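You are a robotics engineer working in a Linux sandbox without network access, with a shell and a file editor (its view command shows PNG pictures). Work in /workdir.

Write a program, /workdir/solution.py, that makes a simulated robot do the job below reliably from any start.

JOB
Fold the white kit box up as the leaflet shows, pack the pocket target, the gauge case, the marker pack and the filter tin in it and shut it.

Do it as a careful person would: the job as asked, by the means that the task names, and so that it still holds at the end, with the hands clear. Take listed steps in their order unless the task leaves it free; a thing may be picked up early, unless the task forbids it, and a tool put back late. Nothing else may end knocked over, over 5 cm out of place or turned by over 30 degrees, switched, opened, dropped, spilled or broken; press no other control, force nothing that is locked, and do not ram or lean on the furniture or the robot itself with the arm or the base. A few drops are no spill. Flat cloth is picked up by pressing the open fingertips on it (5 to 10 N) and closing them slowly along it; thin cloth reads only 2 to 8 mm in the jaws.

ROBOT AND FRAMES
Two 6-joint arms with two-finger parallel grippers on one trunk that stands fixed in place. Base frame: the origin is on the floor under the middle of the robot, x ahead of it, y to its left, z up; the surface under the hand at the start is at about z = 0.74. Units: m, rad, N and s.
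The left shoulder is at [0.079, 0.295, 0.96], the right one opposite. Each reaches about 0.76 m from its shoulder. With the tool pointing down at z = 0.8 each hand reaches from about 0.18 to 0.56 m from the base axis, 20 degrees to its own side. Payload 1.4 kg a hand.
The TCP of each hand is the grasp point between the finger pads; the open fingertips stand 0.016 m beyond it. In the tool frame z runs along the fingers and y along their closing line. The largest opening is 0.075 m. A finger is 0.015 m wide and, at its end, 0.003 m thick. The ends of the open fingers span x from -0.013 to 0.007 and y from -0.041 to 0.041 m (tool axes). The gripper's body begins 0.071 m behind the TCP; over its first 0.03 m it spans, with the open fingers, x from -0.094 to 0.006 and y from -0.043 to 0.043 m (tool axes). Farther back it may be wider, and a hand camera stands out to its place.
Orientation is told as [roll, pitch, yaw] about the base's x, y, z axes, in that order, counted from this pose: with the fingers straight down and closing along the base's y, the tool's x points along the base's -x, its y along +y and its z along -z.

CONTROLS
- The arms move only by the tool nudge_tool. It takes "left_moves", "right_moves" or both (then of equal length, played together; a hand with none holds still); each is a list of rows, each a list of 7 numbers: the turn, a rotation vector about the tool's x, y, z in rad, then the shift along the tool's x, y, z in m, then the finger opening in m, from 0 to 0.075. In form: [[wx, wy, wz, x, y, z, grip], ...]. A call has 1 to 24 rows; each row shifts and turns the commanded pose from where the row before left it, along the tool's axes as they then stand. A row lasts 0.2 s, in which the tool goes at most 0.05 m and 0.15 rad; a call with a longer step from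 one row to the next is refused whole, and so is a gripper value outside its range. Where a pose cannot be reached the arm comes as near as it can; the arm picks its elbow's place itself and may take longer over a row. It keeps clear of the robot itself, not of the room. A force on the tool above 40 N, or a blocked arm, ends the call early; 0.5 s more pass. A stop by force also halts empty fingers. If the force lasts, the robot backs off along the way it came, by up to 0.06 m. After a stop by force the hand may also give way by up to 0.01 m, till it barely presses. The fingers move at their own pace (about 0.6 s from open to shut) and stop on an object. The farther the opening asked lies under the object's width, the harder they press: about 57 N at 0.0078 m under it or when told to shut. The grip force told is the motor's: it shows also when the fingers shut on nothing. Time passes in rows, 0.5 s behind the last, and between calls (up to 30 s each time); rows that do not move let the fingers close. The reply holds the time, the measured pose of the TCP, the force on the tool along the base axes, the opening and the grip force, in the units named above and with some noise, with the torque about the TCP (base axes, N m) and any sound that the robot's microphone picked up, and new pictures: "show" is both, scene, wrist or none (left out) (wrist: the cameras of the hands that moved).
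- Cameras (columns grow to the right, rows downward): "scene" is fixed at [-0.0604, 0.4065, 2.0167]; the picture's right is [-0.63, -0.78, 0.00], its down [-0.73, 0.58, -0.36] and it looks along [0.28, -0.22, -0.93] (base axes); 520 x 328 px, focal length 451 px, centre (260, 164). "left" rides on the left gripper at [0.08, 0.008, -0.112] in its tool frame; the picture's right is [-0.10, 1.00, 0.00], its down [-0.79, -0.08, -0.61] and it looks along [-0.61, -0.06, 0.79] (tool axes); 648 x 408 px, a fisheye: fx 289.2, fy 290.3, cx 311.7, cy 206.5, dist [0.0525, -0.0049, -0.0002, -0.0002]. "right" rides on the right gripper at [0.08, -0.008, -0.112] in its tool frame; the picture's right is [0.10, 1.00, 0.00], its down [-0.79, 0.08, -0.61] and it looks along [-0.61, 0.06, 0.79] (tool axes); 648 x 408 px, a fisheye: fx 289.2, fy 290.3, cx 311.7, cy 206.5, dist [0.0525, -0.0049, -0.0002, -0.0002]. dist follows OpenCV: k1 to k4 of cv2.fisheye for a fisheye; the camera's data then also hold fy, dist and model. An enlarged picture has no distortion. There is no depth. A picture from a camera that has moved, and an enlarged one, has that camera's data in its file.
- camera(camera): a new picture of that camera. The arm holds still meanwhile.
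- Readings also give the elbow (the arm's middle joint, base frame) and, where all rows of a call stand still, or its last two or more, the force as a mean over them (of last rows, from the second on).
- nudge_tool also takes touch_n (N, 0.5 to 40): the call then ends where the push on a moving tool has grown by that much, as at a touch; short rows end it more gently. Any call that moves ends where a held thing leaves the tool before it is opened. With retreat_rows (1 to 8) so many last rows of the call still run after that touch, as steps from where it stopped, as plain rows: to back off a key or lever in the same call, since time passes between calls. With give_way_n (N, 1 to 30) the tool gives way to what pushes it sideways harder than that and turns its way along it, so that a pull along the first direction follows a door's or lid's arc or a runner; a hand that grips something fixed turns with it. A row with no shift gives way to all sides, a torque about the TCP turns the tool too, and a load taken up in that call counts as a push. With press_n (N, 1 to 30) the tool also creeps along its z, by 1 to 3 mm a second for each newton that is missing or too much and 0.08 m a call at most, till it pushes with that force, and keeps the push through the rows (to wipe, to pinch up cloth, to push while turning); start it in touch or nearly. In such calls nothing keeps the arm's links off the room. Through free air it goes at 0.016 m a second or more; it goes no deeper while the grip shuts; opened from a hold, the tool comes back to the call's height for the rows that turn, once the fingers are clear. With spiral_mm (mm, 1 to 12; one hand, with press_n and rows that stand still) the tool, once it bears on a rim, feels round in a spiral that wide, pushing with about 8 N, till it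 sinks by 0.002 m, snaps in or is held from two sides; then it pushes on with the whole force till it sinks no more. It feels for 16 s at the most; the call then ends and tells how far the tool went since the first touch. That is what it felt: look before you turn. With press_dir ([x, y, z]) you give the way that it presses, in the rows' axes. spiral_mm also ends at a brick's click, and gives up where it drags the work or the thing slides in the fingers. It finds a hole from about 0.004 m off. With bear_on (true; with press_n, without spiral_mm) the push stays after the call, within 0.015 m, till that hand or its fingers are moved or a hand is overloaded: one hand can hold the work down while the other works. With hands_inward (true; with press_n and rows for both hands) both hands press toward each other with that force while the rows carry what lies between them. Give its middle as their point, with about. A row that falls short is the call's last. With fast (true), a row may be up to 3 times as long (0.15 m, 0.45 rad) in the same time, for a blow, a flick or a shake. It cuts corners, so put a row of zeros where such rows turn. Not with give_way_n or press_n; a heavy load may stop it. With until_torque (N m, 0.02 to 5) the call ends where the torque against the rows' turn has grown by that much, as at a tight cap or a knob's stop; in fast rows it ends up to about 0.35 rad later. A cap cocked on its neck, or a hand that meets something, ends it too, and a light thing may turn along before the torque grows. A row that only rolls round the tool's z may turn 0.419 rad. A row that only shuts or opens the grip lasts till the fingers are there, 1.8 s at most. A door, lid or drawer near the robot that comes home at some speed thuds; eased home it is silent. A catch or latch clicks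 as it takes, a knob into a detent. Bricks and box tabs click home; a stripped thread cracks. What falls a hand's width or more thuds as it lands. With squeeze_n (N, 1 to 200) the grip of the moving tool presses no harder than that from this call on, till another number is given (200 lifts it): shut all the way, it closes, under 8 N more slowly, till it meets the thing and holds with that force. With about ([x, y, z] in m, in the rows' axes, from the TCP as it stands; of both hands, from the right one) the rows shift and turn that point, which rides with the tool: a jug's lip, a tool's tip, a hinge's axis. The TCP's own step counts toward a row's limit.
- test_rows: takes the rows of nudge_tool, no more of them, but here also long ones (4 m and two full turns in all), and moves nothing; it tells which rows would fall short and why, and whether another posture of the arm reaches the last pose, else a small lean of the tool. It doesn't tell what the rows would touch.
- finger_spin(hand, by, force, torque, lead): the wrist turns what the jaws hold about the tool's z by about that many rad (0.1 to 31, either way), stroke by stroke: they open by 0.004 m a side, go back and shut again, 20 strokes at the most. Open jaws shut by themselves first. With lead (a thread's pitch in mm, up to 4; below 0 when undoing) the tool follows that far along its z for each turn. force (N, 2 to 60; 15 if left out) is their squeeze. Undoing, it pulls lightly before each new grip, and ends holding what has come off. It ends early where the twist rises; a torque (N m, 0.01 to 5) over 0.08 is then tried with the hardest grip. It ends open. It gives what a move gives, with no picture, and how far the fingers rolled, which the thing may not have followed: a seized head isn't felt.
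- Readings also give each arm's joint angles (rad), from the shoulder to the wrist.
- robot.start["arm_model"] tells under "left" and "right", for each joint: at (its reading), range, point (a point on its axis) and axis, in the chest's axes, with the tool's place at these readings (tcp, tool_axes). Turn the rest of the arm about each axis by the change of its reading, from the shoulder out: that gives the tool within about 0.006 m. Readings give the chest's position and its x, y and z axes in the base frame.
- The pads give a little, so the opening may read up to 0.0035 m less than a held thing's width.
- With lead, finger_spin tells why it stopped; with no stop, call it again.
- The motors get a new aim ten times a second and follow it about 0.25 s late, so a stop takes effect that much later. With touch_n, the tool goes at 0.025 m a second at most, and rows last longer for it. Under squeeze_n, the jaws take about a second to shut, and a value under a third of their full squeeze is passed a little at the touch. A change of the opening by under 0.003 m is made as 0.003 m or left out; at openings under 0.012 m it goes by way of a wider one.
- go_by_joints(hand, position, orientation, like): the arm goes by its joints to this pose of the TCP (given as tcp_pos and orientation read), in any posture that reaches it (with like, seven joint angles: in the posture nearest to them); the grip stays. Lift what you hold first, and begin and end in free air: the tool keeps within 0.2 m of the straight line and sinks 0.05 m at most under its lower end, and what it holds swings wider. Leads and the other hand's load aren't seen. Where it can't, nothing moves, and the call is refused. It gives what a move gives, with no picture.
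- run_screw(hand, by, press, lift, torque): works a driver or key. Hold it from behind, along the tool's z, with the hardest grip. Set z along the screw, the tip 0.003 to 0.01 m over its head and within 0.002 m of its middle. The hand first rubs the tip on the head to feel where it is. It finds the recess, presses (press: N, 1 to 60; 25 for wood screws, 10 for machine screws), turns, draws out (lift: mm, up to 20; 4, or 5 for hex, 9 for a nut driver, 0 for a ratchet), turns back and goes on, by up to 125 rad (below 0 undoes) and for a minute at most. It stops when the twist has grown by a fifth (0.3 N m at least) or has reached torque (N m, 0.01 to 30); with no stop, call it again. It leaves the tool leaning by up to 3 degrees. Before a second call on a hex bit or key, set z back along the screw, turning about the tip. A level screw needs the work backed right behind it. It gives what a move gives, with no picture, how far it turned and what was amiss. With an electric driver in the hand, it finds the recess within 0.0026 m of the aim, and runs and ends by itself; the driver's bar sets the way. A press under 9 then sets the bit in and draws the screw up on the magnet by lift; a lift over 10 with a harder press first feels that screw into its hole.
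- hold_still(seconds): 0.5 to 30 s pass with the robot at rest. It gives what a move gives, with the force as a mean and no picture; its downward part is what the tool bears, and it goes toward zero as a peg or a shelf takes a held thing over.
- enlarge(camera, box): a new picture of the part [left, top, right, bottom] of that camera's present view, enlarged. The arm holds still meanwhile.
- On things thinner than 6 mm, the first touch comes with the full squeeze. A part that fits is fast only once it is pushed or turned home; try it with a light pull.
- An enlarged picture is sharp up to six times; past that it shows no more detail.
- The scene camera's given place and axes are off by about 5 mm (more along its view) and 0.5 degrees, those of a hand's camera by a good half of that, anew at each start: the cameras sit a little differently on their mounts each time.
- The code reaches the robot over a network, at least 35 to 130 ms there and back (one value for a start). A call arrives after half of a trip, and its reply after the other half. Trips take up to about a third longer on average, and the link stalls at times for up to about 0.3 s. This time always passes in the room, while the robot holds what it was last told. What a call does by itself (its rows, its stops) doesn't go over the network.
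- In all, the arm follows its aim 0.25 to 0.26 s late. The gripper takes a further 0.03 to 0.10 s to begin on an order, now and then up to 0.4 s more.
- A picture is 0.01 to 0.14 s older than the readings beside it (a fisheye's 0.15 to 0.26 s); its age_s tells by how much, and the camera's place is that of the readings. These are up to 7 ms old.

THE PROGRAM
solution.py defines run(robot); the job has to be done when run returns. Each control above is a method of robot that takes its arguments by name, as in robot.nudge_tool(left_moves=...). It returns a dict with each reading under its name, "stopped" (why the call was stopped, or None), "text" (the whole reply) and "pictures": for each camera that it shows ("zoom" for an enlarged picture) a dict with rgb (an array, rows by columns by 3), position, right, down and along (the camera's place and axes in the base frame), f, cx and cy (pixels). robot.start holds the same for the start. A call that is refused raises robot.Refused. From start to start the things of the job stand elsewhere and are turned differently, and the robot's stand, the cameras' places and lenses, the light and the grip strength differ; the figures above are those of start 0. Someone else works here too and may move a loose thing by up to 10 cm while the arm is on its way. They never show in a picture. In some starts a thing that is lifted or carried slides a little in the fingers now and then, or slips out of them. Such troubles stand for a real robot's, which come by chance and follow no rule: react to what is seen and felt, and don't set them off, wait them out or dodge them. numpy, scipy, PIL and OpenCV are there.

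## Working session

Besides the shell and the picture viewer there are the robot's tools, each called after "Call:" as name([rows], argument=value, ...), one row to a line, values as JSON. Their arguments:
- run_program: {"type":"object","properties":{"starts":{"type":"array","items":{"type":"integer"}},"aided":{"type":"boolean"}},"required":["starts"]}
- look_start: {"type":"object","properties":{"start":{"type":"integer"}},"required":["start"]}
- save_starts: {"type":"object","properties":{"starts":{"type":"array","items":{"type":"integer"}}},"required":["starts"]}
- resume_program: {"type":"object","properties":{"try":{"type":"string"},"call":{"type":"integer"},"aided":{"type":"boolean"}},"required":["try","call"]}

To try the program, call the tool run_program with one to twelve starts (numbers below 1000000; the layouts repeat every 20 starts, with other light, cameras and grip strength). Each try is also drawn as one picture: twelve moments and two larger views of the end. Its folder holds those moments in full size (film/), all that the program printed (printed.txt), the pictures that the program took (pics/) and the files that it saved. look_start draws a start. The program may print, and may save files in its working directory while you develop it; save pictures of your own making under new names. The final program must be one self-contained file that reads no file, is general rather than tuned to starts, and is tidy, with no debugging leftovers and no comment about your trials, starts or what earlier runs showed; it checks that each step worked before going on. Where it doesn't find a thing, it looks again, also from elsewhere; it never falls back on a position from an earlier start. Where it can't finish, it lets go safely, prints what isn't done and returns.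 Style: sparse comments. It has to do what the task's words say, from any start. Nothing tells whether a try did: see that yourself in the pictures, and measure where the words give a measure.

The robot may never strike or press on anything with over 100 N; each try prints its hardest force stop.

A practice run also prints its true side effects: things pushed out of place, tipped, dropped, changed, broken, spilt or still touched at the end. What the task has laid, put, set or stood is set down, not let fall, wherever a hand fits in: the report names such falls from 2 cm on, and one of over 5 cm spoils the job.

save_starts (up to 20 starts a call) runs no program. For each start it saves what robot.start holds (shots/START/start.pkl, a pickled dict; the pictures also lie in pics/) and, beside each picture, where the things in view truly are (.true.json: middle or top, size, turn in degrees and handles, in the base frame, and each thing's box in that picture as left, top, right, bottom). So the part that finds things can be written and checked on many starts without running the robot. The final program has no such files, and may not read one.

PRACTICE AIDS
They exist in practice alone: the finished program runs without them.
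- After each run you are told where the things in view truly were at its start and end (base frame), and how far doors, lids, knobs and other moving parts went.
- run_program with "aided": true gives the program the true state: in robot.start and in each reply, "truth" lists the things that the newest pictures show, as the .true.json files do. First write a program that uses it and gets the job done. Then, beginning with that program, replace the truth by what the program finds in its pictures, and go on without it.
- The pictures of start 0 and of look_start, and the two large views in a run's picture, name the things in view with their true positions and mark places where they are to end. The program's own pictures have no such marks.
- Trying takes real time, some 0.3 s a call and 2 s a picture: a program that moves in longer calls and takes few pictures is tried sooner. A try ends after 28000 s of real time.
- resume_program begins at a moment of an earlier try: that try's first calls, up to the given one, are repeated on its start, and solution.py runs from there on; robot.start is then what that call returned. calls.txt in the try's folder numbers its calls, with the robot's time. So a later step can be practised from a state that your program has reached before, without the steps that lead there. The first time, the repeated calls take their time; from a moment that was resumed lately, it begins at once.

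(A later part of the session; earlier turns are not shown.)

View /workdir/pics/leaf.png

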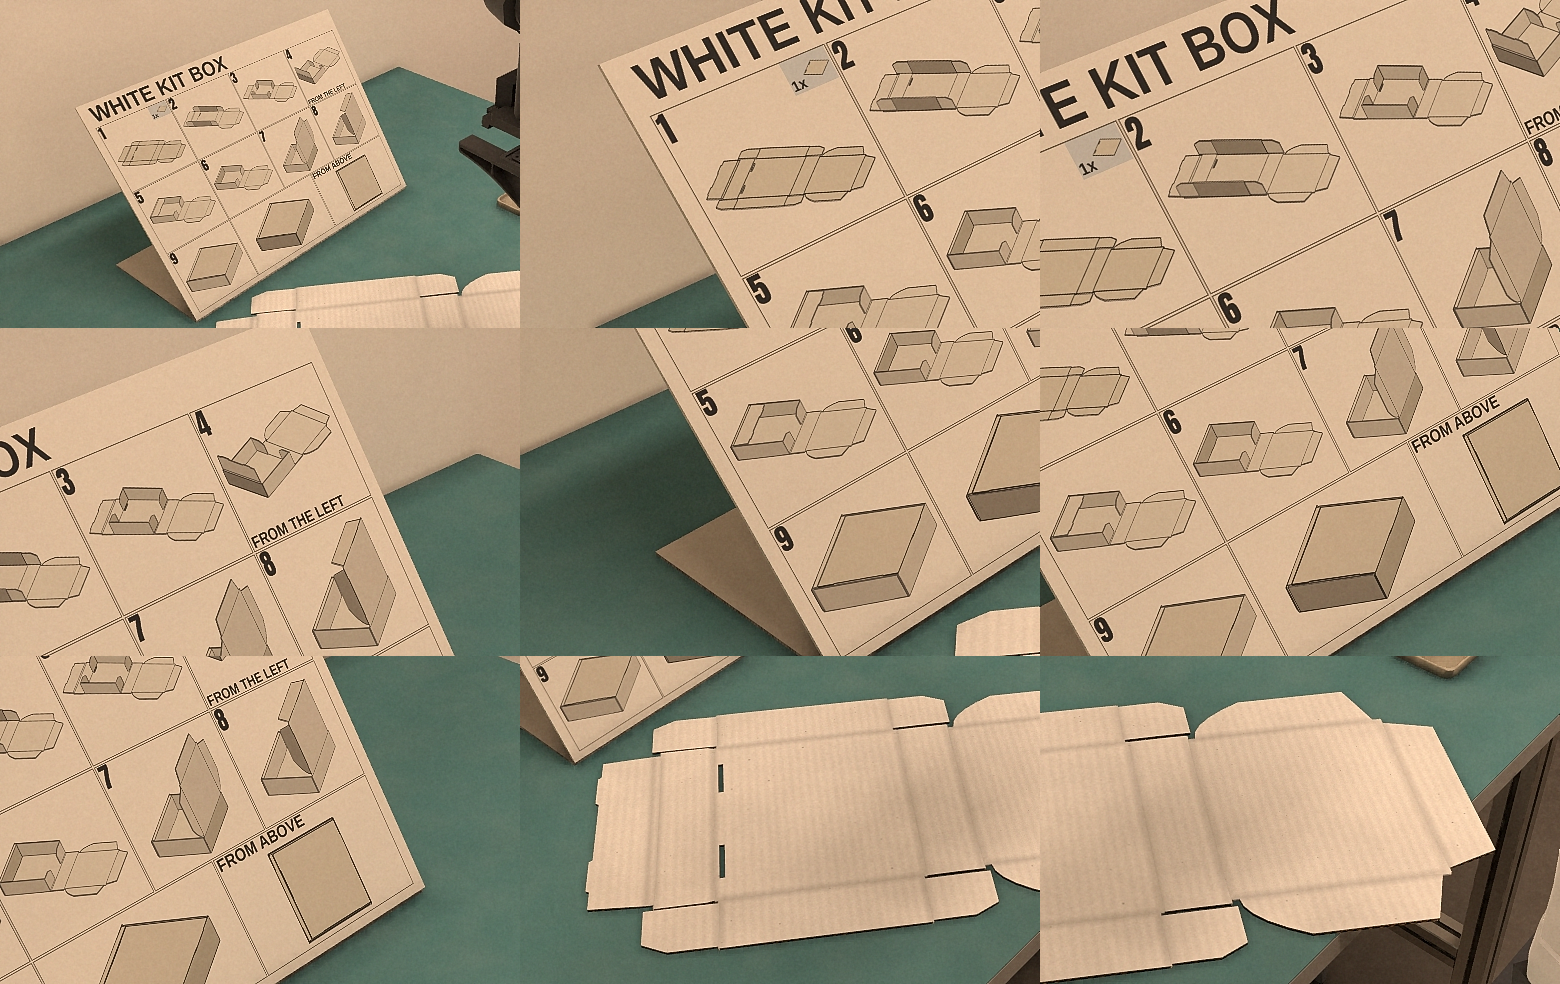

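```bash
cd /workdir && cat > solution.py <<'E'
from PIL import Image
def run(robot):
    k=0
    for (cx,cy) in [(42,103),(95,98),(140,92),(182,88),(52,143),(103,135),(148,130),(190,122),(62,185),(125,175),(188,162)]:
        r=robot.enlarge(camera='scene',box=[cx-36,cy-23,cx+36,cy+23])
        Image.fromarray(r['pictures']['zoom']['rgb']).save(f'z_{k}.png'); k+=1
    print(robot.start['truth'])
E
python3 - <<'E'
import json,glob,numpy as np,collections
acc=collections.defaultdict(list)
for i in range(20):
    th={}
    for c in ['scene','left','right']:
        for t in json.load(open(f'/workdir/shots/{i}/pics/000_{c}.true.json'))['things']: th[t['name']]=t
    b=th['white kit box']
    c=np.array(b['centre'])
    # yaw from lid flap
    y=np.radians(b['yaw'])
    if 'white kit box lid flap' in th:
        d=np.array(th['white kit box lid flap']['centre'])-c
        y=np.arctan2(d[1],d[0])-np.pi/2
    R=np.array([[np.cos(y),-np.sin(y),0],[np.sin(y),np.cos(y),0],[0,0,1]])
    for n,t in th.items():
        if n.startswith('white'):
            for k in ['centre','top','pivot']:
                if k in t: acc[n,k].append((np.array(t[k])-c)@R)
            if 'axis' in t: acc[n,'axis'].append(np.array(t['axis'])@R/1000)
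            for j,h in enumerate(t.get('handles',[])): acc[n,'h%d'%j].append((np.array(h)-c)@R)
            if 'shut_open' in t: acc[n,'so'].append(np.array(t['shut_open'])/1000)
for k in sorted(acc): print(k,len(acc[k]),np.round(np.mean(acc[k],0)*1000,1))
E
```

```text
('white kit box', 'centre') 20 [0. 0. 0.]
('white kit box back wall', 'axis') 20 [1. 0. 0.]
('white kit box back wall', 'centre') 20 [1.000e-01 1.107e+02 0.000e+00]
('white kit box back wall', 'pivot') 20 [ 0.  86.7  0. ]
('white kit box back wall', 'so') 20 [90.  0.]
('white kit box front wall', 'axis') 7 [-1. -0.  0.]
('white kit box front wall', 'centre') 7 [   0.2 -111.     0. ]
('white kit box front wall', 'pivot') 7 [  0.  -86.2   0. ]
('white kit box front wall', 'so') 7 [90.  0.]
('white kit box inside', 'top') 20 [-0.1  1.7  2. ]
('white kit box left back ear', 'axis') 18 [1. 0. 0.]
('white kit box left back ear', 'centre') 18 [-115.6  110.1    0. ]
('white kit box left back ear', 'h0') 18 [-105.7  130.7    0. ]
('white kit box left back ear', 'pivot') 18 [-116.3   83.2    0. ]
('white kit box left back ear', 'so') 18 [90.  0.]
('white kit box left lid wing', 'axis') 15 [0. 1. 0.]
('white kit box left lid wing', 'centre') 15 [-105.8  219.4    0. ]
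('white kit box left lid wing', 'h0') 15 [-119.2  230.2    0. ]
('white kit box left lid wing', 'pivot') 15 [-87.1 216.2   0. ]
('white kit box left lid wing', 'so') 15 [90.  0.]
('white kit box left side', 'axis') 10 [-0.  1.  0.]
('white kit box left side', 'centre') 10 [-1.158e+02 -1.000e-01  0.000e+00]
('white kit box left side', 'pivot') 10 [-91.5  -0.2   0. ]
('white kit box left side', 'so') 10 [90.  0.]
('white kit box lid', 'axis') 20 [1. 0. 0.]
('white kit box lid', 'centre') 20 [-1.000e-01  2.163e+02  0.000e+00]
('white kit box lid', 'pivot') 20 [-1.000e-01  1.347e+02  0.000e+00]
('white kit box lid', 'so') 20 [90.  0.]
('white kit box lid flap', 'axis') 18 [1. 0. 0.]
('white kit box lid flap', 'centre') 18 [  0.  317.5   0. ]
('white kit box lid flap', 'h0') 18 [-2.000e-01  3.297e+02  0.000e+00]
('white kit box lid flap', 'pivot') 18 [-2.000e-01  2.977e+02  0.000e+00]
('white kit box lid flap', 'so') 18 [90.  0.]
('white kit box right back ear', 'axis') 20 [1. 0. 0.]
('white kit box right back ear', 'centre') 20 [115.4 110.2   0. ]
('white kit box right back ear', 'h0') 20 [111.2 130.8   0. ]
('white kit box right back ear', 'pivot') 20 [116.2  83.3   0. ]
('white kit box right back ear', 'so') 20 [90.  0.]
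('white kit box right front ear', 'axis') 15 [-1. -0.  0.]
('white kit box right front ear', 'centre') 15 [ 115.5 -112.4    0. ]
('white kit box right front ear', 'h0') 15 [ 111.3 -135.1    0. ]
('white kit box right front ear', 'pivot') 15 [116.3 -83.1   0. ]
('white kit box right front ear', 'so') 15 [90.  0.]
('white kit box right lid wing', 'axis') 20 [ 0. -1.  0.]
('white kit box right lid wing', 'centre') 20 [105.5 219.5   0. ]
('white kit box right lid wing', 'h0') 20 [118.9 230.4   0. ]
('white kit box right lid wing', 'pivot') 20 [ 86.8 216.5   0. ]
('white kit box right lid wing', 'so') 20 [90.  0.]
('white kit box right side', 'axis') 20 [ 0. -1.  0.]
('white kit box right side', 'centre') 20 [1.157e+02 1.000e-01 0.000e+00]
('white kit box right side', 'pivot') 20 [91.5  0.1  0. ]
('white kit box right side', 'so') 20 [90.  0.]
('white kit box wall top', 'axis') 4 [-1. -0.  0.]
('white kit box wall top', 'centre') 4 [ 1.00e-01 -1.38e+02  0.00e+00]
('white kit box wall top', 'pivot') 4 [   0.2 -134.7    0. ]
('white kit box wall top', 'so') 4 [90.  0.]
```

Call:
run_program(starts=[1], aided=true)

```text
start 1: the program ran to its end; ended at 2 s after 11 calls; force stops 0; side effects: none; picture: runs/004_start1/film.png
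truly, at the start (base frame, m): white kit box middle [0.402, 0.318, 0.741], turned 177.0 degrees; pocket target middle [0.343, -0.084, 0.752], turned -90.0 degrees; white kit box inside top [0.402, 0.316, 0.743], turned 177.0 degrees; gauge case middle [0.343, -0.16, 0.754], turned -90.0 degrees; marker pack middle [0.447, -0.084, 0.753], turned -90.0 degrees; filter tin middle [0.447, -0.16, 0.753], turned -90.0 degrees; white kit box back wall middle [0.396, 0.207, 0.741], turned to -0.0 degrees (shut 90.0, open 0.0); white kit box right side middle [0.287, 0.324, 0.741], turned to 0.0 degrees (shut 90.0, open 0.0); white kit box right back ear middle [0.281, 0.214, 0.741], turned to 0.0 degrees (shut 90.0, open 0.0); white kit box left side middle [0.518, 0.312, 0.741], turned to 0.0 degrees (shut 90.0, open 0.0); white kit box left back ear middle [0.512, 0.202, 0.741], turned to 0.0 degrees (shut 90.0, open 0.0); white kit box lid middle [0.391, 0.102, 0.741], turned to 0.0 degrees (shut 90.0, open 0.0); white kit box front wall middle [0.408, 0.429, 0.741], turned to -0.0 degrees (shut 90.0, open 0.0); white kit box right lid wing middle [0.285, 0.104, 0.741], turned to 0.0 degrees (shut 90.0, open 0.0); white kit box right front ear middle [0.293, 0.436, 0.741], turned to -0.0 degrees (shut 90.0, open 0.0); white kit box wall top middle [0.409, 0.456, 0.741], turned to -0.0 degrees (shut 90.0, open 0.0)
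truly, at the end (base frame, m): white kit box middle [0.402, 0.318, 0.741], turned 177.0 degrees; pocket target middle [0.343, -0.084, 0.752], turned -90.0 degrees; white kit box inside top [0.402, 0.316, 0.743], turned 177.0 degrees; gauge case middle [0.343, -0.16, 0.754], turned -90.0 degrees; marker pack middle [0.447, -0.084, 0.753], turned -90.0 degrees; filter tin middle [0.447, -0.16, 0.753], turned -90.0 degrees; white kit box back wall middle [0.396, 0.207, 0.741], turned to -0.0 degrees (shut 90.0, open 0.0); white kit box right side middle [0.287, 0.324, 0.741], turned to 0.0 degrees (shut 90.0, open 0.0); white kit box right back ear middle [0.281, 0.214, 0.741], turned to 0.0 degrees (shut 90.0, open 0.0); white kit box left back ear middle [0.512, 0.202, 0.741], turned to 0.0 degrees (shut 90.0, open 0.0); white kit box left side middle [0.518, 0.312, 0.741], turned to 0.0 degrees (shut 90.0, open 0.0); white kit box lid middle [0.391, 0.102, 0.741], turned to 0.0 degrees (shut 90.0, open 0.0); white kit box front wall middle [0.408, 0.429, 0.741], turned to -0.0 degrees (shut 90.0, open 0.0); white kit box right lid wing middle [0.285, 0.104, 0.741], turned to 0.0 degrees (shut 90.0, open 0.0); white kit box right front ear middle [0.293, 0.436, 0.741], turned to -0.0 degrees (shut 90.0, open 0.0); white kit box wall top middle [0.409, 0.456, 0.741], turned to -0.0 degrees (shut 90.0, open 0.0)
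truly, parts that move: white kit box back wall turns from 90 (shut) to 0 (open) degrees: -0 at the start, -0 to -0 on the way, -0 at the end; white kit box right side turns from 90 (shut) to 0 (open) degrees: 0 at the start, 0 to 0 on the way, 0 at the end; white kit box right back ear turns from 90 (shut) to 0 (open) degrees: 0 at the start, 0 to 0 on the way, 0 at the end; white kit box left side turns from 90 (shut) to 0 (open) degrees: 0 at the start, 0 to 0 on the way, 0 at the end; white kit box left back ear turns from 90 (shut) to 0 (open) degrees: 0 at the start, 0 to 0 on the way, 0 at the end; white kit box lid turns from 90 (shut) to 0 (open) degrees: 0 at the start, 0 to 0 on the way, 0 at the end; white kit box front wall turns from 90 (shut) to 0 (open) degrees: -0 at the start, -0 to -0 on the way, -0 at the end; white kit box right lid wing turns from 90 (shut) to 0 (open) degrees: 0 at the start, 0 to 0 on the way, 0 at the end
402, 0.316, 0.743], 'size': [0.156, 0.136], 'yaw': 177.0}, {'name': 'gauge case', 'centre': [0.343, -0.16, 0.754], 'size': [0.042, 0.062, 0.02], 'yaw': -90.0, 'tilt': 0, 'foot_top_z': [0.744, 0.764]}, {'name': 'marker pack', 'centre': [0.447, -0.084, 0.753], 'size': [0.044, 0.044, 0.018], 'yaw': -90.0, 'tilt': 0, 'foot_top_z': [0.744, 0.762]}, {'name': 'filter tin', 'centre': [0.447, -0.16, 0.753], 'size': [0.045, 0.045, 0.019], 'yaw': -90.0, 'tilt': 0, 'foot_top_z': [0.744, 0.763]}, {'name': 'white kit box back wall', 'centre': [0.396, 0.207, 0.741], 'moves': 'turns', 'axis': [-1.0, 0.05, 0.0], 'pivot': [0.397, 0.231, 0.741], 'now': -0.0, 'shut_open': [90.0, 0.0]}, {'name': 'white kit box right side', 'centre': [0.287, 0.324, 0.741], 'moves': 'turns', 'axis': [0.05, 1.0, 0.0], 'pivot': [0.311, 0.323, 0.741], 'now': 0.0, 'shut_open':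 [90.0, 0.0]}, {'name': 'white kit box right back ear', 'centre': [0.281, 0.214, 0.741], 'handles': [[0.284, 0.193, 0.741]], 'moves': 'turns', 'axis': [-1.0, 0.05, 0.0], 'pivot': [0.282, 0.241, 0.741], 'now': 0.0, 'shut_open': [90.0, 0.0]}, {'name': 'white kit box left side', 'centre': [0.518, 0.312, 0.741], 'moves': 'turns', 'axis': [-0.05, -1.0, 0.0], 'pivot': [0.493, 0.313, 0.741], 'now': 0.0, 'shut_open': [90.0, 0.0]}, {'name': 'white kit box left back ear', 'centre': [0.512, 0.202, 0.741], 'handles': [[0.501, 0.182, 0.741]], 'moves': 'turns', 'axis': [-1.0, 0.05, 0.0], 'pivot': [0.514, 0.229, 0.741], 'now': 0.0, 'shut_open': [90.0, 0.0]}, {'name': 'white kit box lid', 'centre': [0.391, 0.102, 0.741], 'moves': 'turns', 'axis': [-1.0, 0.05, 0.0], 'pivot': [0.395, 0.183, 0.741], 'now': 0.0, 'shut_open': [90.0, 0.0]}, {'name': 'white kit box front wall', 'centre': [0.408, 0.429, 0.741], 'moves': 'turns', 'axis': [1.0, -0.05, 0.0], 'pivot': [0.407, 0.404, 0.741], 'now': -0.0, 'shut_open': [90.0, 0.0]}, {'name': 'white kit box right lid wing', 'centre': [0.285, 0.104, 0.741], 'handles': [[0.271, 0.094, 0.741]], 'moves': 'turns', 'axis': [0.05, 1.0, 0.0], 'pivot': [0.304, 0.106, 0.741], 'now': 0.0, 'shut_open': [90.0, 0.0]}, {'name': 'white kit box right front ear', 'centre': [0.293, 0.436, 0.741], 'handles': [[0.298, 0.459, 0.741]], 'moves': 'turns', 'axis': [1.0, -0.05, 0.0], 'pivot': [0.29, 0.407, 0.741], 'now': -0.0, 'shut_open': [90.0, 0.0]}, {'name': 'white kit box wall top', 'centre': [0.409, 0.456, 0.741], 'moves': 'turns', 'axis': [1.0, -0.05, 0.0], 'pivot': [0.409, 0.452, 0.741], 'now': -0.0, 'shut_open': [90.0, 0.0]}]
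```

```bash
cd /workdir && python3 -c "
from PIL import Image
import glob
W,H=520,328
im=Image.new('RGB',(W*3,H*4))
for i in range(11):
    im.paste(Image.open(f'runs/004_start1/z_{i}.png'),((i%3)*W,(i//3)*H))
im.save('pics/leaf.png')
"
```

```text
(no output)
```

View /workdir/pics/leaf.png

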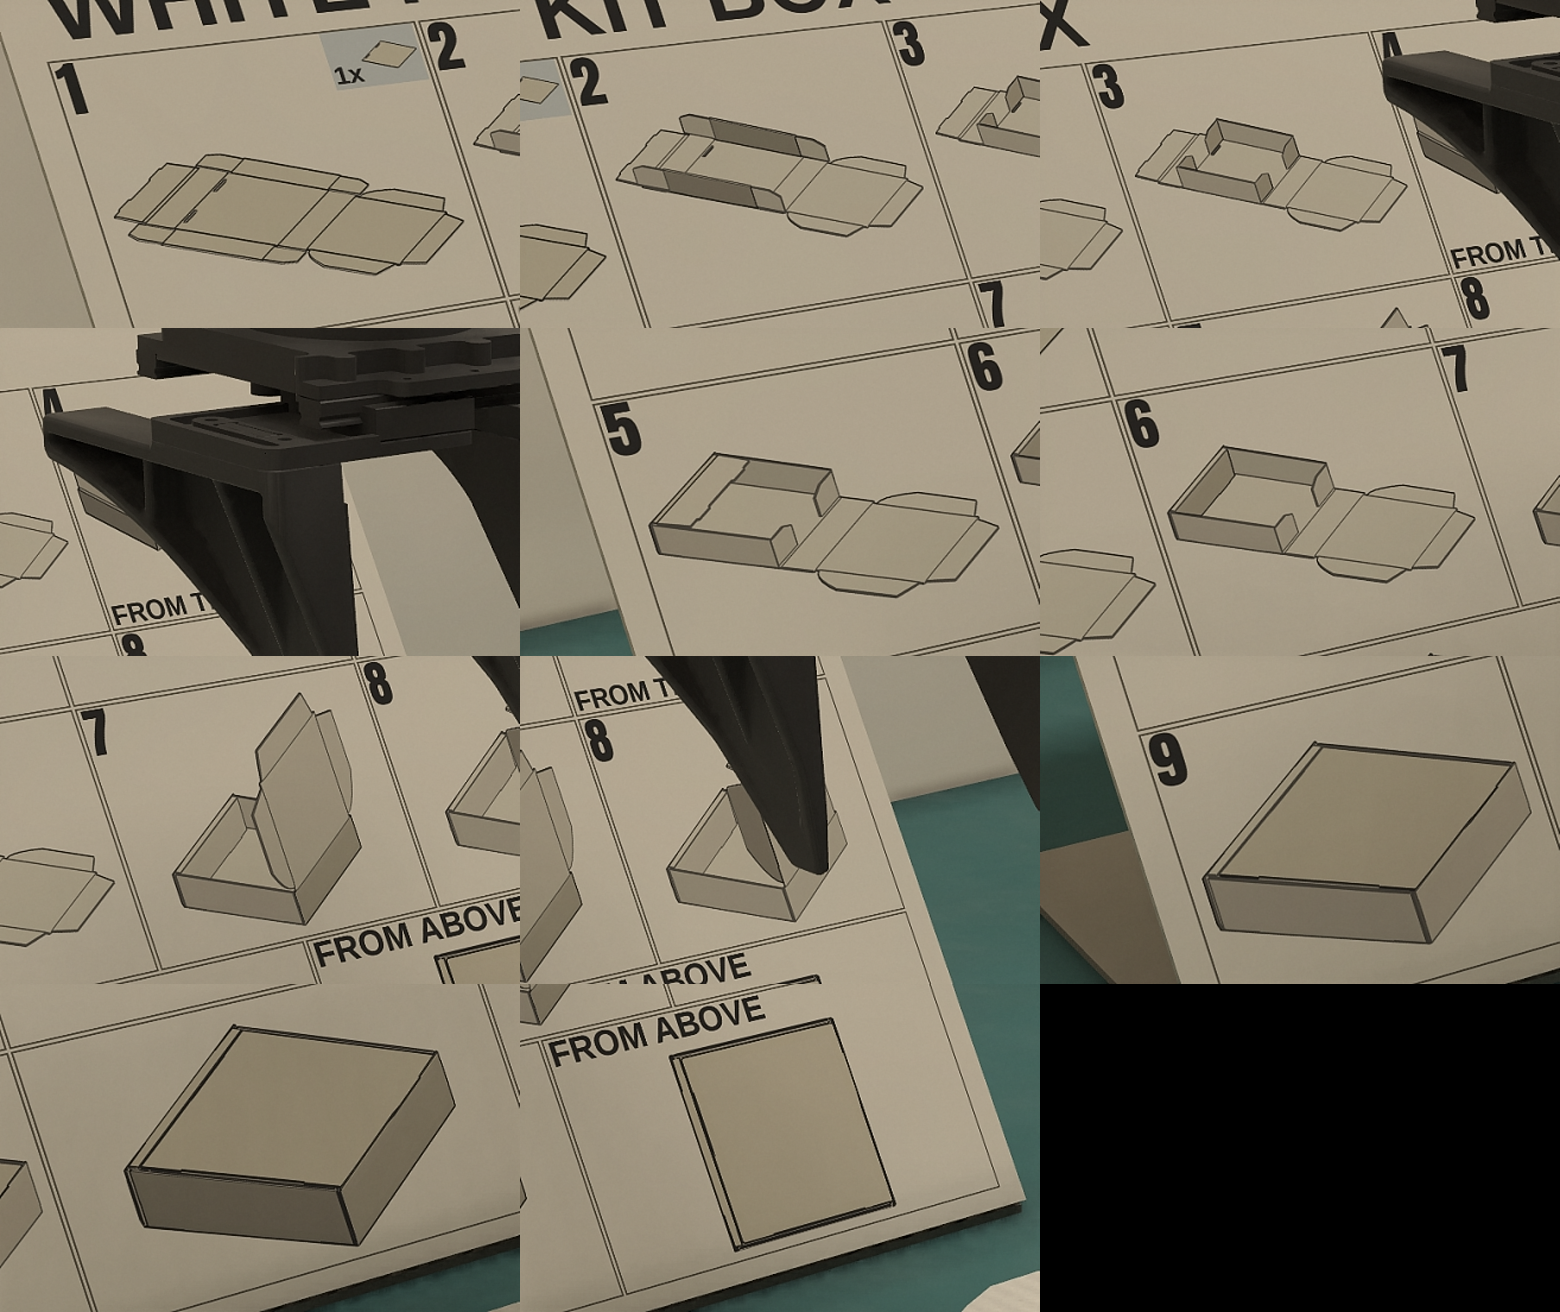

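View /workdir/runs/004_start1/film.png

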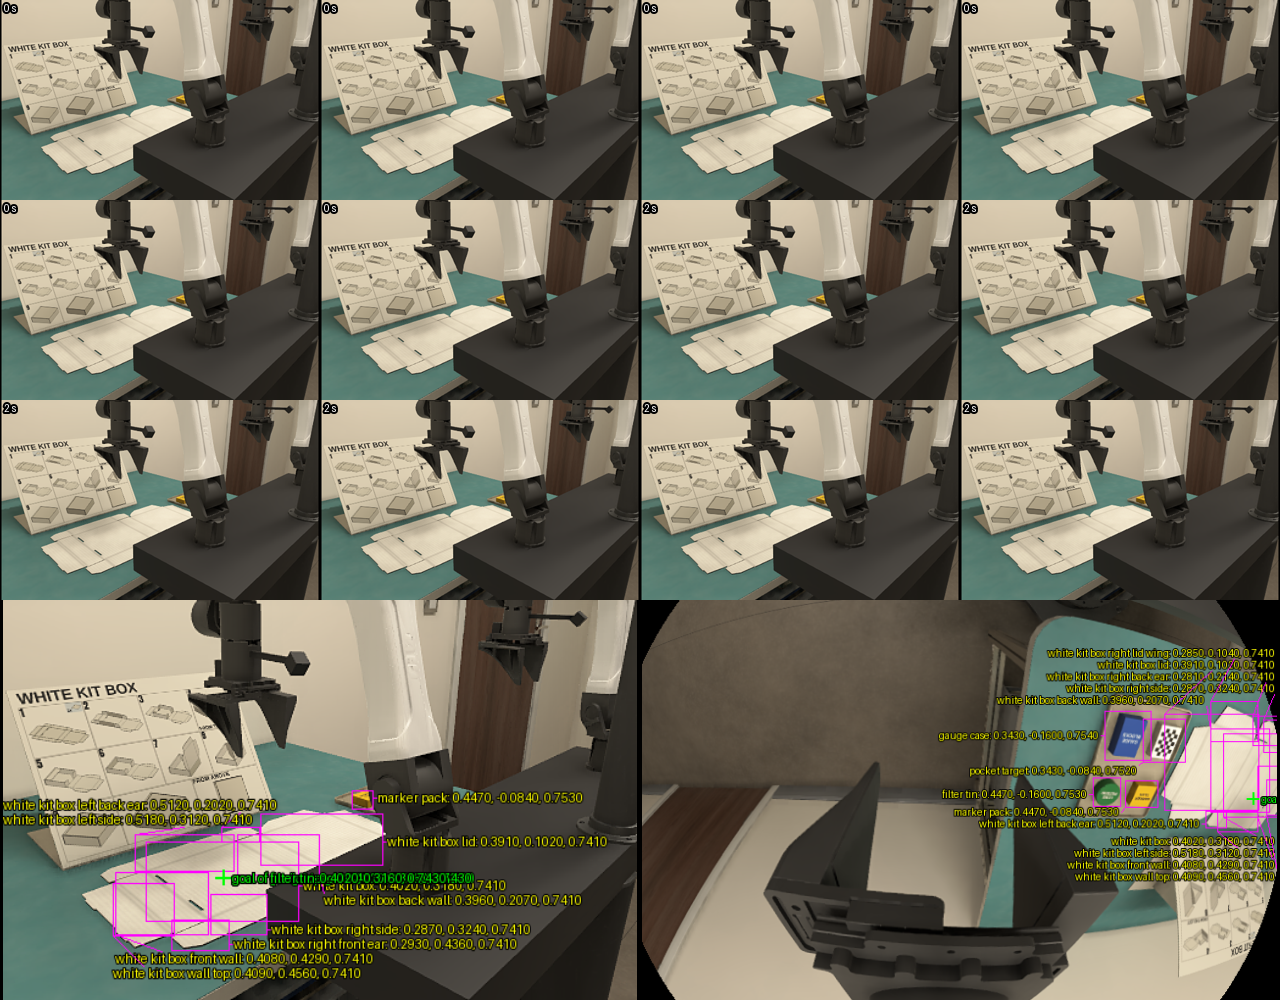

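```bash
mkdir -p /workdir/dev && cd /workdir/dev && cat > base.py <<'E'
import pickle
import numpy as np
import cv2
from scipy.spatial.transform import Rotation as Rot
R0=np.diag([-1.,1,-1])
def rv(v): return Rot.from_rotvec(np.asarray(v,float)).as_matrix()
def vr(R): return Rot.from_matrix(R).as_rotvec()
def rx(d): return rv([np.radians(d),0,0])
def ry(d): return rv([0,np.radians(d),0])
def rz(d): return rv([0,0,np.radians(d)])
def read_pose(r,h):
    return np.array(r[h+'_tcp_pos'],float), Rot.from_euler('xyz',r[h+'_orientation']).as_matrix()@R0
LOG=[]
def keep(tag,r,**k):
    LOG.append(dict(tag=tag,r=r,**k))
    return r
def dump():
    pickle.dump(LOG,open('log.pkl','wb'))
E
cat > e1.py <<'E'
def run(robot):
    r=keep('start',robot.start)
    cmd={h:read_pose(r,h) for h in ('left','right')}
    def go(h,p,R,grip,show=None):
        p0,Ra=cmd[h]
        w=vr(Ra.T@R); n=int(max(np.linalg.norm(p-p0)/0.03,np.linalg.norm(w)/0.14))+1
        rows=[];Rc=Ra
        for i in range(n):
            rows.append(list(w/n)+list(Rc.T@(p-p0)/n)+[grip]); Rc=Rc@rv(w/n)
        while rows:
            k={h+'_moves':rows[:24]}
            if show and len(rows)<=24:k['show']=show
            r=robot.nudge_tool(**k); rows=rows[24:]
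        cmd[h]=(p,R)
        pm,Rm=read_pose(r,h)
        print(h,r['time_s'],np.round((pm-p)*1000,1),np.round(np.degrees(vr(Rm@R.T)),1),r[h+'_contact_force'],r['stopped'])
        return keep('go',r,h=h,cmd=cmd[h])
    p=np.array([0.38,0.27,0.93])
    r=go('left',p,R0,0.075)
    print(r['text'])
    for i in range(3): go('left',p,R0,0.075)
    for grip in (0.075,0.0):
      for a in ((-110,-80,-50,-25,0,25,50,80,105) if grip else (105,50,0,-50,-100)):
        r=go('left',p,rz(a)@R0,grip)
        c=robot.start['pictures']['scene']
        d=p+[0,0,0.06]-c['position']; u=c['cx']+c['f']*(d@c['right'])/(d@c['along']); v=c['cy']+c['f']*(d@c['down'])/(d@c['along'])
        keep('zoom',robot.enlarge(camera='scene',box=[int(u-95),max(0,int(v-60)),int(u+95),max(0,int(v-60))+120]))
    dump()
E
cat base.py e1.py > ../solution.py
```

```text
(no output)
```

Call:
run_program(starts=[1])

```text
start 1: the program ran to its end; ended at 28 s after 32 calls; force stops 0; side effects: none; picture: runs/005_start1/film.png
truly, at the start (base frame, m): white kit box middle [0.402, 0.318, 0.741], turned 177.0 degrees; pocket target middle [0.343, -0.084, 0.752], turned -90.0 degrees; white kit box inside top [0.402, 0.316, 0.743], turned 177.0 degrees; gauge case middle [0.343, -0.16, 0.754], turned -90.0 degrees; marker pack middle [0.447, -0.084, 0.753], turned -90.0 degrees; filter tin middle [0.447, -0.16, 0.753], turned -90.0 degrees; white kit box back wall middle [0.396, 0.207, 0.741], turned to -0.0 degrees (shut 90.0, open 0.0); white kit box right side middle [0.287, 0.324, 0.741], turned to 0.0 degrees (shut 90.0, open 0.0); white kit box right back ear middle [0.281, 0.214, 0.741], turned to 0.0 degrees (shut 90.0, open 0.0); white kit box left side middle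 [0.518, 0.312, 0.741], turned to 0.0 degrees (shut 90.0, open 0.0); white kit box left back ear middle [0.512, 0.202, 0.741], turned to 0.0 degrees (shut 90.0, open 0.0); white kit box lid middle [0.391, 0.102, 0.741], turned to 0.0 degrees (shut 90.0, open 0.0); white kit box front wall middle [0.408, 0.429, 0.741], turned to -0.0 degrees (shut 90.0, open 0.0); white kit box right lid wing middle [0.285, 0.104, 0.741], turned to 0.0 degrees (shut 90.0, open 0.0); white kit box right front ear middle [0.293, 0.436, 0.741], turned to -0.0 degrees (shut 90.0, open 0.0); white kit box wall top middle [0.409, 0.456, 0.741], turned to -0.0 degrees (shut 90.0, open 0.0)
truly, at the end (base frame, m): white kit box middle [0.402, 0.318, 0.741], turned 177.0 degrees; pocket target middle [0.343, -0.084, 0.752], turned -90.0 degrees; white kit box inside top [0.402, 0.316, 0.743], turned 177.0 degrees; gauge case middle [0.343, -0.16, 0.754], turned -90.0 degrees; marker pack middle [0.447, -0.084, 0.753], turned -90.0 degrees; filter tin middle [0.447, -0.16, 0.753], turned -90.0 degrees; white kit box back wall middle [0.396, 0.207, 0.741], turned to -0.0 degrees (shut 90.0, open 0.0); white kit box right side middle [0.287, 0.324, 0.741], turned to 0.0 degrees (shut 90.0, open 0.0); white kit box right back ear middle [0.281, 0.214, 0.741], turned to 0.0 degrees (shut 90.0, open 0.0); white kit box left side middle [0.518, 0.312, 0.741], turned to 0.0 degrees (shut 90.0, open 0.0); white kit box left back ear middle [0.512, 0.202, 0.741], turned to 0.0 degrees (shut 90.0, open 0.0); white kit box front wall middle [0.408, 0.429, 0.741], turned to -0.0 degrees (shut 90.0, open 0.0); white kit box lid middle [0.391, 0.102, 0.741], turned to 0.0 degrees (shut 90.0, open 0.0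); white kit box right front ear middle [0.293, 0.436, 0.741], turned to -0.0 degrees (shut 90.0, open 0.0); white kit box wall top middle [0.409, 0.456, 0.741], turned to -0.0 degrees (shut 90.0, open 0.0); white kit box right lid wing middle [0.285, 0.104, 0.741], turned to 0.0 degrees (shut 90.0, open 0.0)
truly, parts that move: white kit box back wall turns from 90 (shut) to 0 (open) degrees: -0 at the start, -0 to -0 on the way, -0 at the end; white kit box right side turns from 90 (shut) to 0 (open) degrees: 0 at the start, 0 to 0 on the way, 0 at the end; white kit box right back ear turns from 90 (shut) to 0 (open) degrees: 0 at the start, 0 to 0 on the way, 0 at the end; white kit box left side turns from 90 (shut) to 0 (open) degrees: 0 at the start, 0 to 0 on the way, 0 at the end; white kit box left back ear turns from 90 (shut) to 0 (open) degrees: 0 at the start, 0 to 0 on the way, 0 at the end; white kit box lid turns from 90 (shut) to 0 (open) degrees: 0 at the start, 0 to 0 on the way, 0 at the end; white kit box front wall turns from 90 (shut) to 0 (open) degrees: -0 at the start, -0 to -0 on the way, -0 at the end; white kit box right lid wing turns from 90 (shut) to 0 (open) degrees: 0 at the start, 0 to 0 on the way, 0 at the end
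left 0.8 [-2.3  0.   3.4] [ 0.2 -0.1  0.3] [-1.2, -0.5, 1.1] None
time_s: 0.8
left_tcp_pos: [0.3777, 0.27, 0.9334]
left_orientation: [0.004, -0.002, 0.005]
left_contact_force: [-1.2, -0.5, 1.1]
left_torque: [-0.02, 0.06, 0.03]
left_opening: 0.0749
left_grasp_force: 0.1
left_joint angles: [0.084, 0.358, 0.0, 1.585, 1.197, 1.574, 0.089]
left_elbow: [0.172, 0.2909, 1.207]
right_tcp_pos: [0.2878, -0.4278, 0.9933]
right_orientation: [-0.009, 0.002, -0.005]
right_contact_force: [0.4, -0.3, -0.9]
right_torque: [-0.01, -0.01, 0.02]
right_opening: 0.0749
right_grasp_force: 0.1
right_joint angles: [-0.436, 0.105, 0.0, 1.662, 1.372, 1.58, -0.429]
right_elbow: [0.103, -0.3202, 1.223]
left joints allow a turn about the tool's z of: [2.269, -2.094]
chest position: [-0.0, 0.0001, 0.96]
chest axes: [[1.0, 0.0, 0.0], [0.0, 1.0, 0.0], [0.0, 0.0, 1.0]]
left 1.6 [-2.4  0.   3.4] [0.2 0.  0.3] [-1.1, 0.1, 0.6] None
left 2.4 [-2.3  0.   3.4] [0.2 0.  0.3] [-2.2, -0.3, 0.5] None
left 3.1 [-2.3  0.1  3.4] [0.2 0.  0.3] [-1.4, -0.5, 0.2] None
left 6.5 [-1.8  1.7 -3.5] [0.4 0.8 0.7] [0.3, 0.4, -0.7] None
left 8.0 [-1.1 -0.1 -0.1] [-0.  -0.5 -0.7] [-0.2, 0.6, -0.2] None
left 9.5 [-0.3  0.1  0.5] [ 0.  -0.2 -1. ] [-3.1, 1.2, -1.3] None
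left 10.9 [-0.6 -0.5  0.2] [ 0.  -0.4 -0.8] [-3.9, 0.5, -0.5] None
left 12.5 [-0.1 -1.8  0.7] [ 0.1 -0.3 -0.9] [2.4, -0.7, 0.1] None
left 14.1 [ 0.6 -2.4 -2.6] [ 0.1  0.5 -1. ] [3.4, -0.6, 0.5] None
left 15.5 [-0.4 -1.6 -2.7] [ 0.   1.2 -1.1] [2.2, -0.2, 0.6] None
left 17.1 [-1.1 -1.4 -1.4] [ 0.   0.9 -0.9] [4.7, -0.6, 0.4] None
left 18.6 [-1.6 -1.1 -1.9] [ 0.1  1.  -0.6] [2.7, 1.1, 0.5] None
left 19.8 [-1.8 -1.2 -1.5] [-0.1  0.9 -0.5] [0.3, 0.1, -1.6] None
left 21.9 [-1.2  1.8  0.5] [ 0.  -0.3  0.6] [-2.8, 0.4, -1.1] None
left 24.0 [-0.5  1.3  0.3] [0.  0.  0.6] [-4.2, 0.9, -2.3] None
left 26.0 [ 0.4  1.1 -2.8] [0.1 1.  0.7] [0.1, 0.2, -1.0] None
left 28.1 [-1.1  2.  -3.3] [0.1 1.  0.7] [2.6, 0.3, 1.5] None
```

```bash
cd /workdir && cat > dev/sheet.py <<'E'
import sys,glob,pickle,numpy as np,cv2
def sheet(ims,out,cols=3,scale=1.0,labels=None):
    ims=[cv2.resize(i,None,fx=scale,fy=scale,interpolation=cv2.INTER_AREA) if scale!=1 else i.copy() for i in ims]
    H=max(i.shape[0] for i in ims);W=max(i.shape[1] for i in ims)
    S=np.zeros((H*((len(ims)+cols-1)//cols),W*cols,3),np.uint8)
    for k,i in enumerate(ims):
        i=np.ascontiguousarray(i)
        cv2.putText(i,str(labels[k] if labels else k),(4,16),0,0.55,(255,0,0),2)
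        S[k//cols*H:k//cols*H+i.shape[0],k%cols*W:k%cols*W+i.shape[1]]=i
    cv2.imwrite(out,S[:,:,::-1])
def load(run):
    return pickle.load(open(glob.glob(f'/workdir/runs/{run}*/log.pkl')[0],'rb'))
E
cd dev && python3 -c "
from sheet import *
L=load('005')
ims=[(255*(e['r']['pictures']['zoom']['rgb']/255)**0.6).astype('uint8') for e in L if e['tag']=='zoom']
sheet(ims[:12],'../pics/a.png')
print(L[1]['r'].keys())
"
```

```text
dict_keys(['stopped', 'text', 'time_s', 'left_tcp_pos', 'left_orientation', 'left_contact_force', 'left_torque', 'left_opening', 'left_grasp_force', 'left_joint angles', 'left_elbow', 'right_tcp_pos', 'right_orientation', 'right_contact_force', 'right_torque', 'right_opening', 'right_grasp_force', 'right_joint angles', 'right_elbow', "left joints allow a turn about the tool's z of", 'chest position', 'chest axes', 'pictures'])
```

View /workdir/pics/a.png

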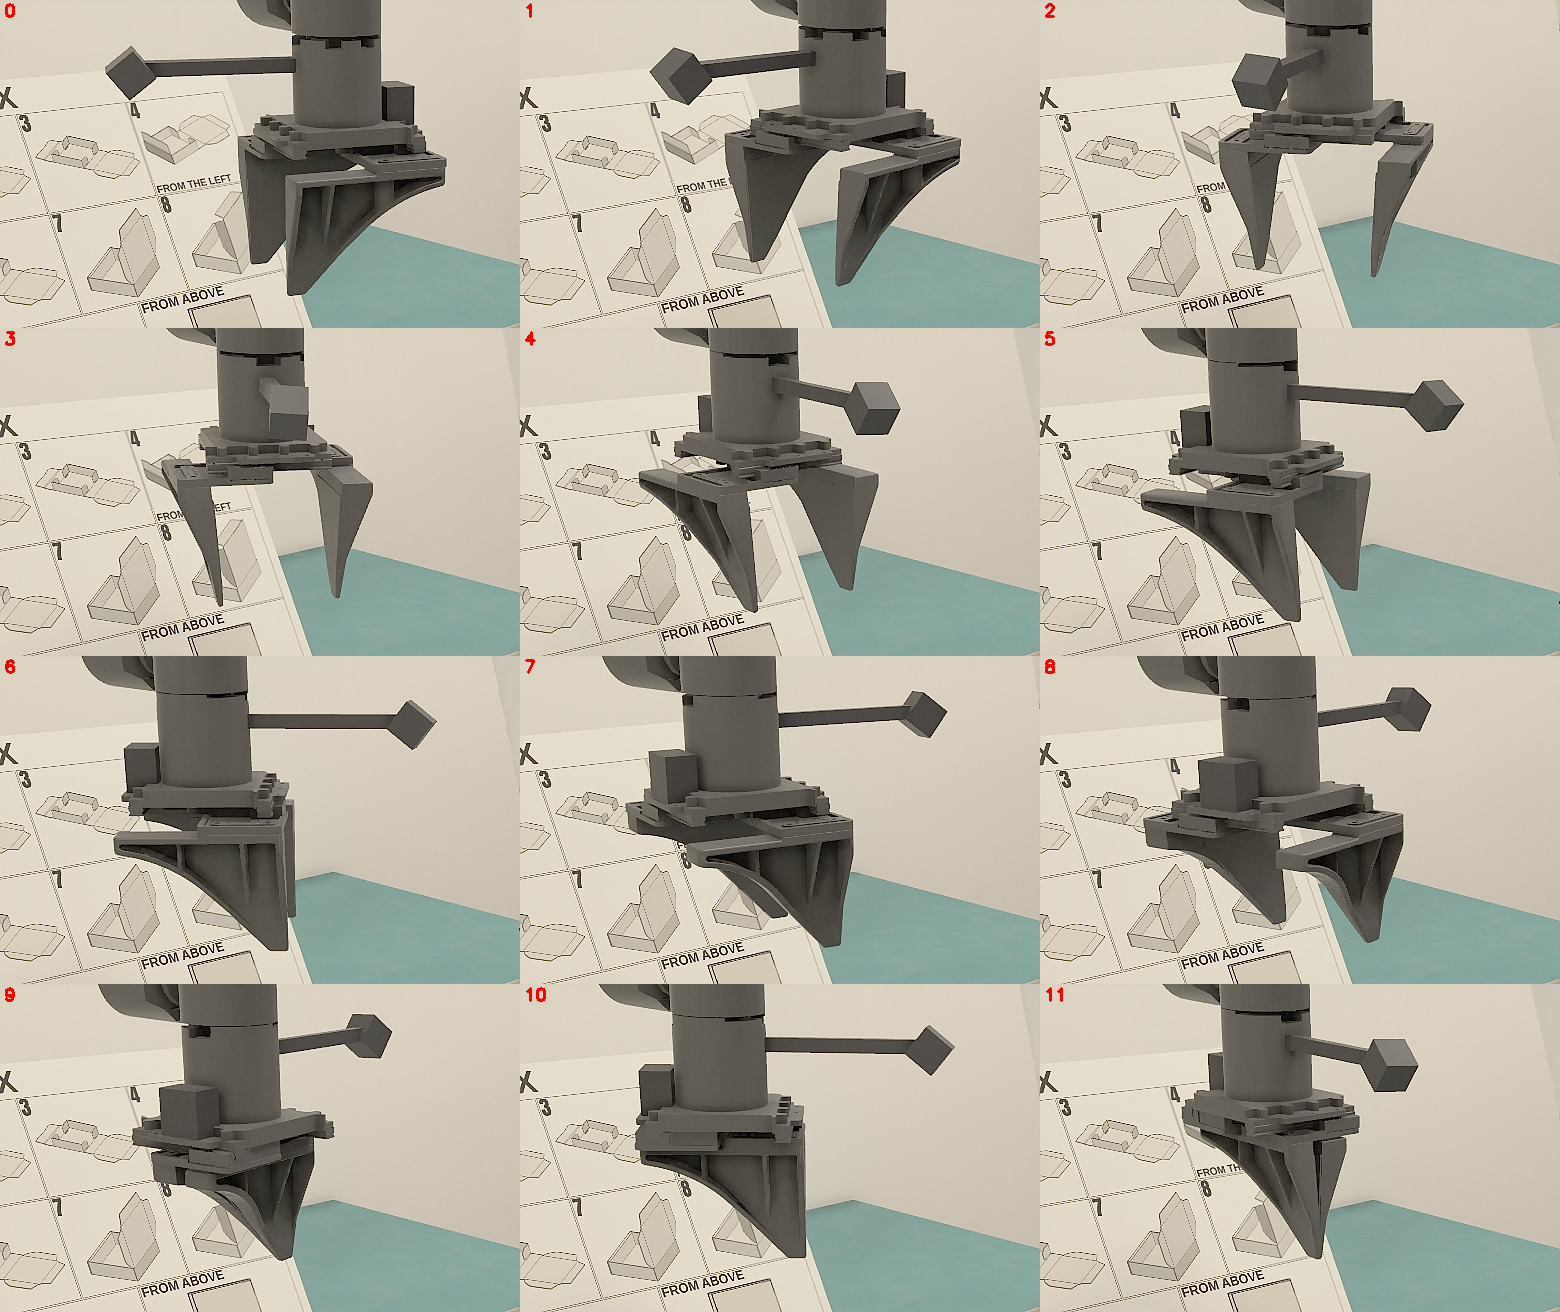

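```bash
cd /workdir/dev && cat > t1.py <<'E'
from sheet import *
from base import *
L=load('005')
Z=[e for e in L if e['tag']=='zoom']
def rect(e,ax,off):
    c=e['r']['pictures']['zoom']; p,R=read_pose(e['r'],'left')
    s=4000
    a=(np.arange(880)-(500 if ax==0 else 440))/s; z=(np.arange(760)-640)/s
    A,Zz=np.meshgrid(a,z)
    P=np.stack([A,A*0+off,Zz] if ax==0 else [A*0+off,A,Zz],-1)@R.T+p-c['position']
    d=P@c['along']
    u=c['cx']+c['f']*(P@c['right'])/d; v=c['cy']+c['f']*(P@c['down'])/d
    im=cv2.remap(c['rgb'],u.astype('f4')-.5,v.astype('f4')-.5,cv2.INTER_CUBIC)
    im=(255*(im/255)**0.6).astype('uint8')
    for k in range(-120,130,10):
        x=int(k*4+(500 if ax==0 else 440)); cv2.line(im,(x,0),(x,760),(255,0,0) if k==0 else (120,120,255),1); 
        if k%20==0: cv2.putText(im,str(k),(x-10,750),0,0.4,(0,0,0),1)
    for k in range(-160,40,10):
        y=int(k*4+640); cv2.line(im,(0,y),(880,y),(255,0,0) if k==0 else (120,120,255),1); cv2.putText(im,str(k),(0,y),0,0.4,(0,0,0),1)
    return im
sheet([rect(Z[10],0,0),rect(Z[3],1,0.0)],'../pics/a.png',2)
E
python3 t1.py
```

```text
Traceback (most recent call last):
  File "/workdir/dev/t1.py", line 21, in <module>
    sheet([rect(Z[10],0,0),rect(Z[3],1,0.0)],'../pics/a.png',2)
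           ~~~~^^^^^^^^^^^
  File "/workdir/dev/t1.py", line 6, in rect
    c=e['r']['pictures']['zoom']; p,R=read_pose(e['r'],'left')
                                      ~~~~~~~~~^^^^^^^^^^^^^^^
  File "/workdir/dev/base.py", line 12, in read_pose
    return np.array(r[h+'_tcp_pos'],float), Rot.from_euler('xyz',r[h+'_orientation']).as_matrix()@R0
                    ~^^^^^^^^^^^^^^
KeyError: 'left_tcp_pos'
```

View /workdir/pics/a.png

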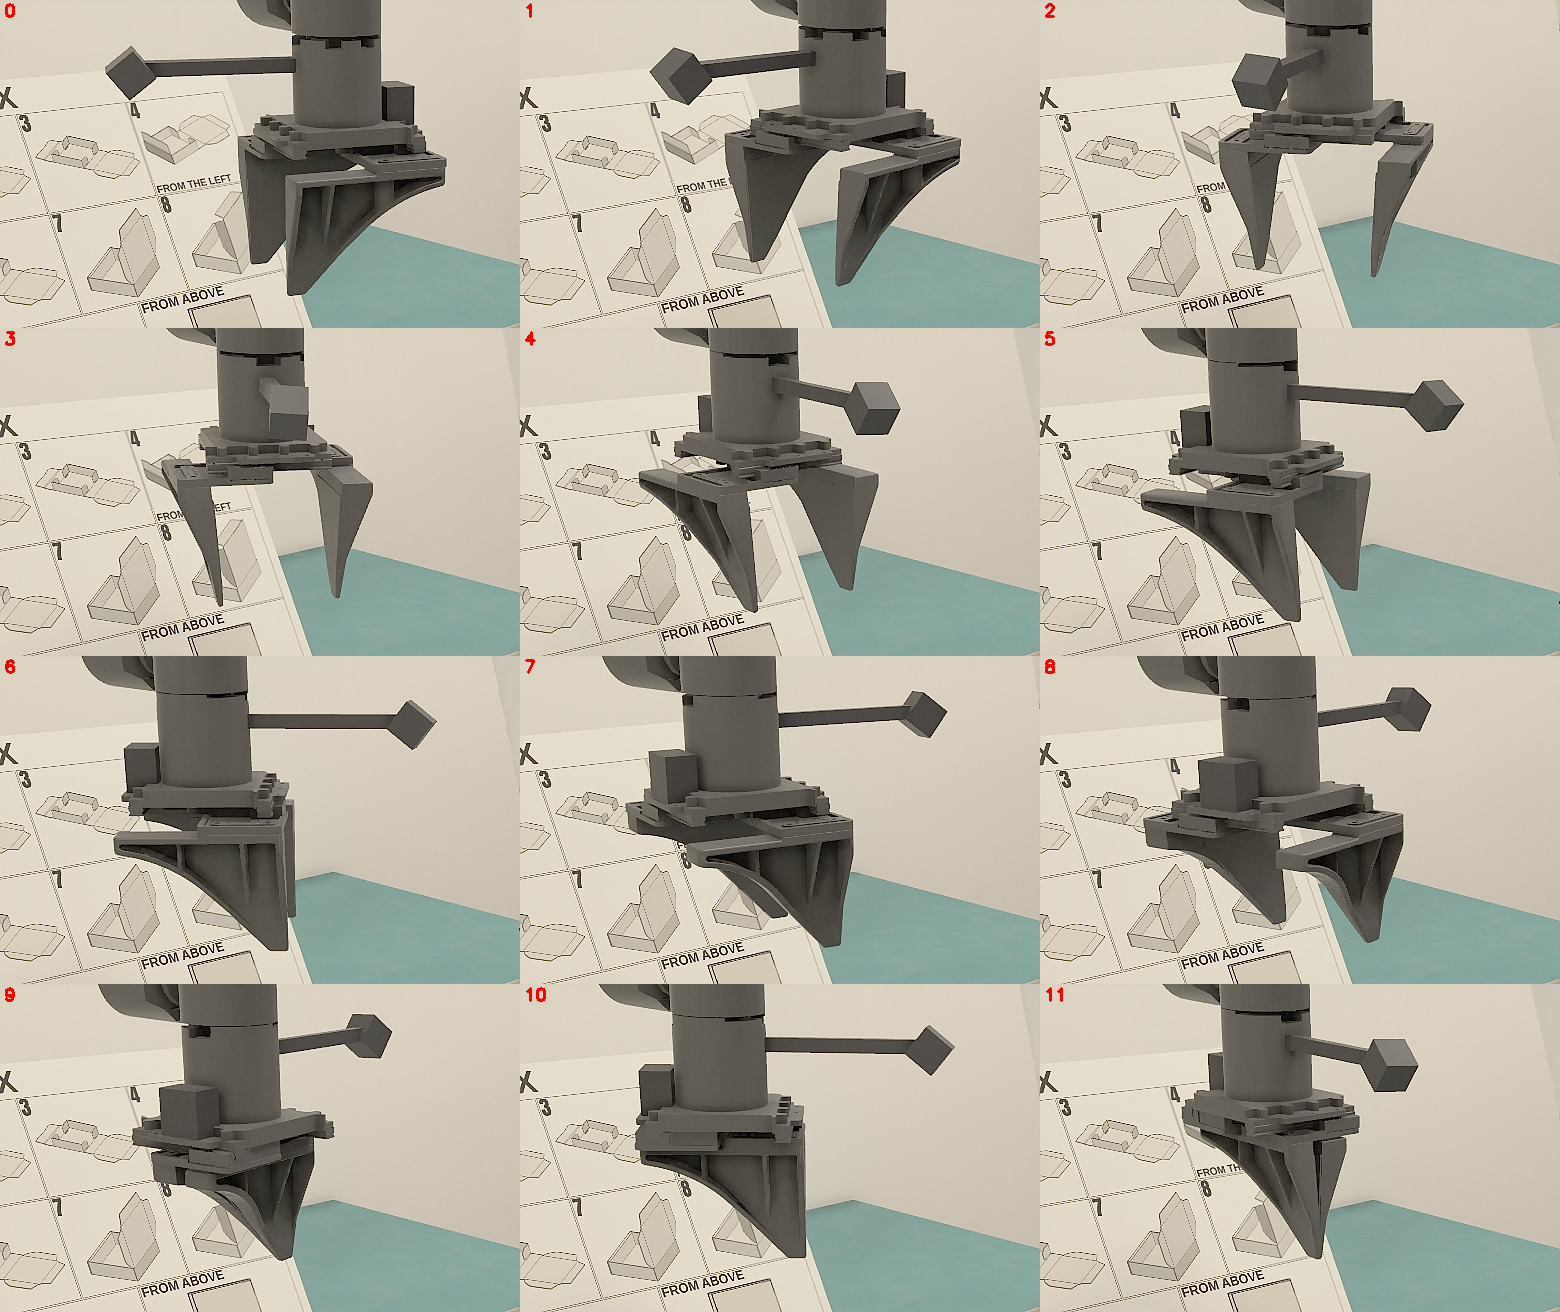

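```bash
cd /workdir/dev && sed -i "s/^Z=.*/Z=[dict(r={**L[i-1]['r'],**e['r']}) for i,e in enumerate(L) if e['tag']=='zoom']/; s/,'..\/pics\/a.png',2)/,'..\/pics\/a.png',2,0.8)/" t1.py && python3 t1.py
```

```text
(no output)
```

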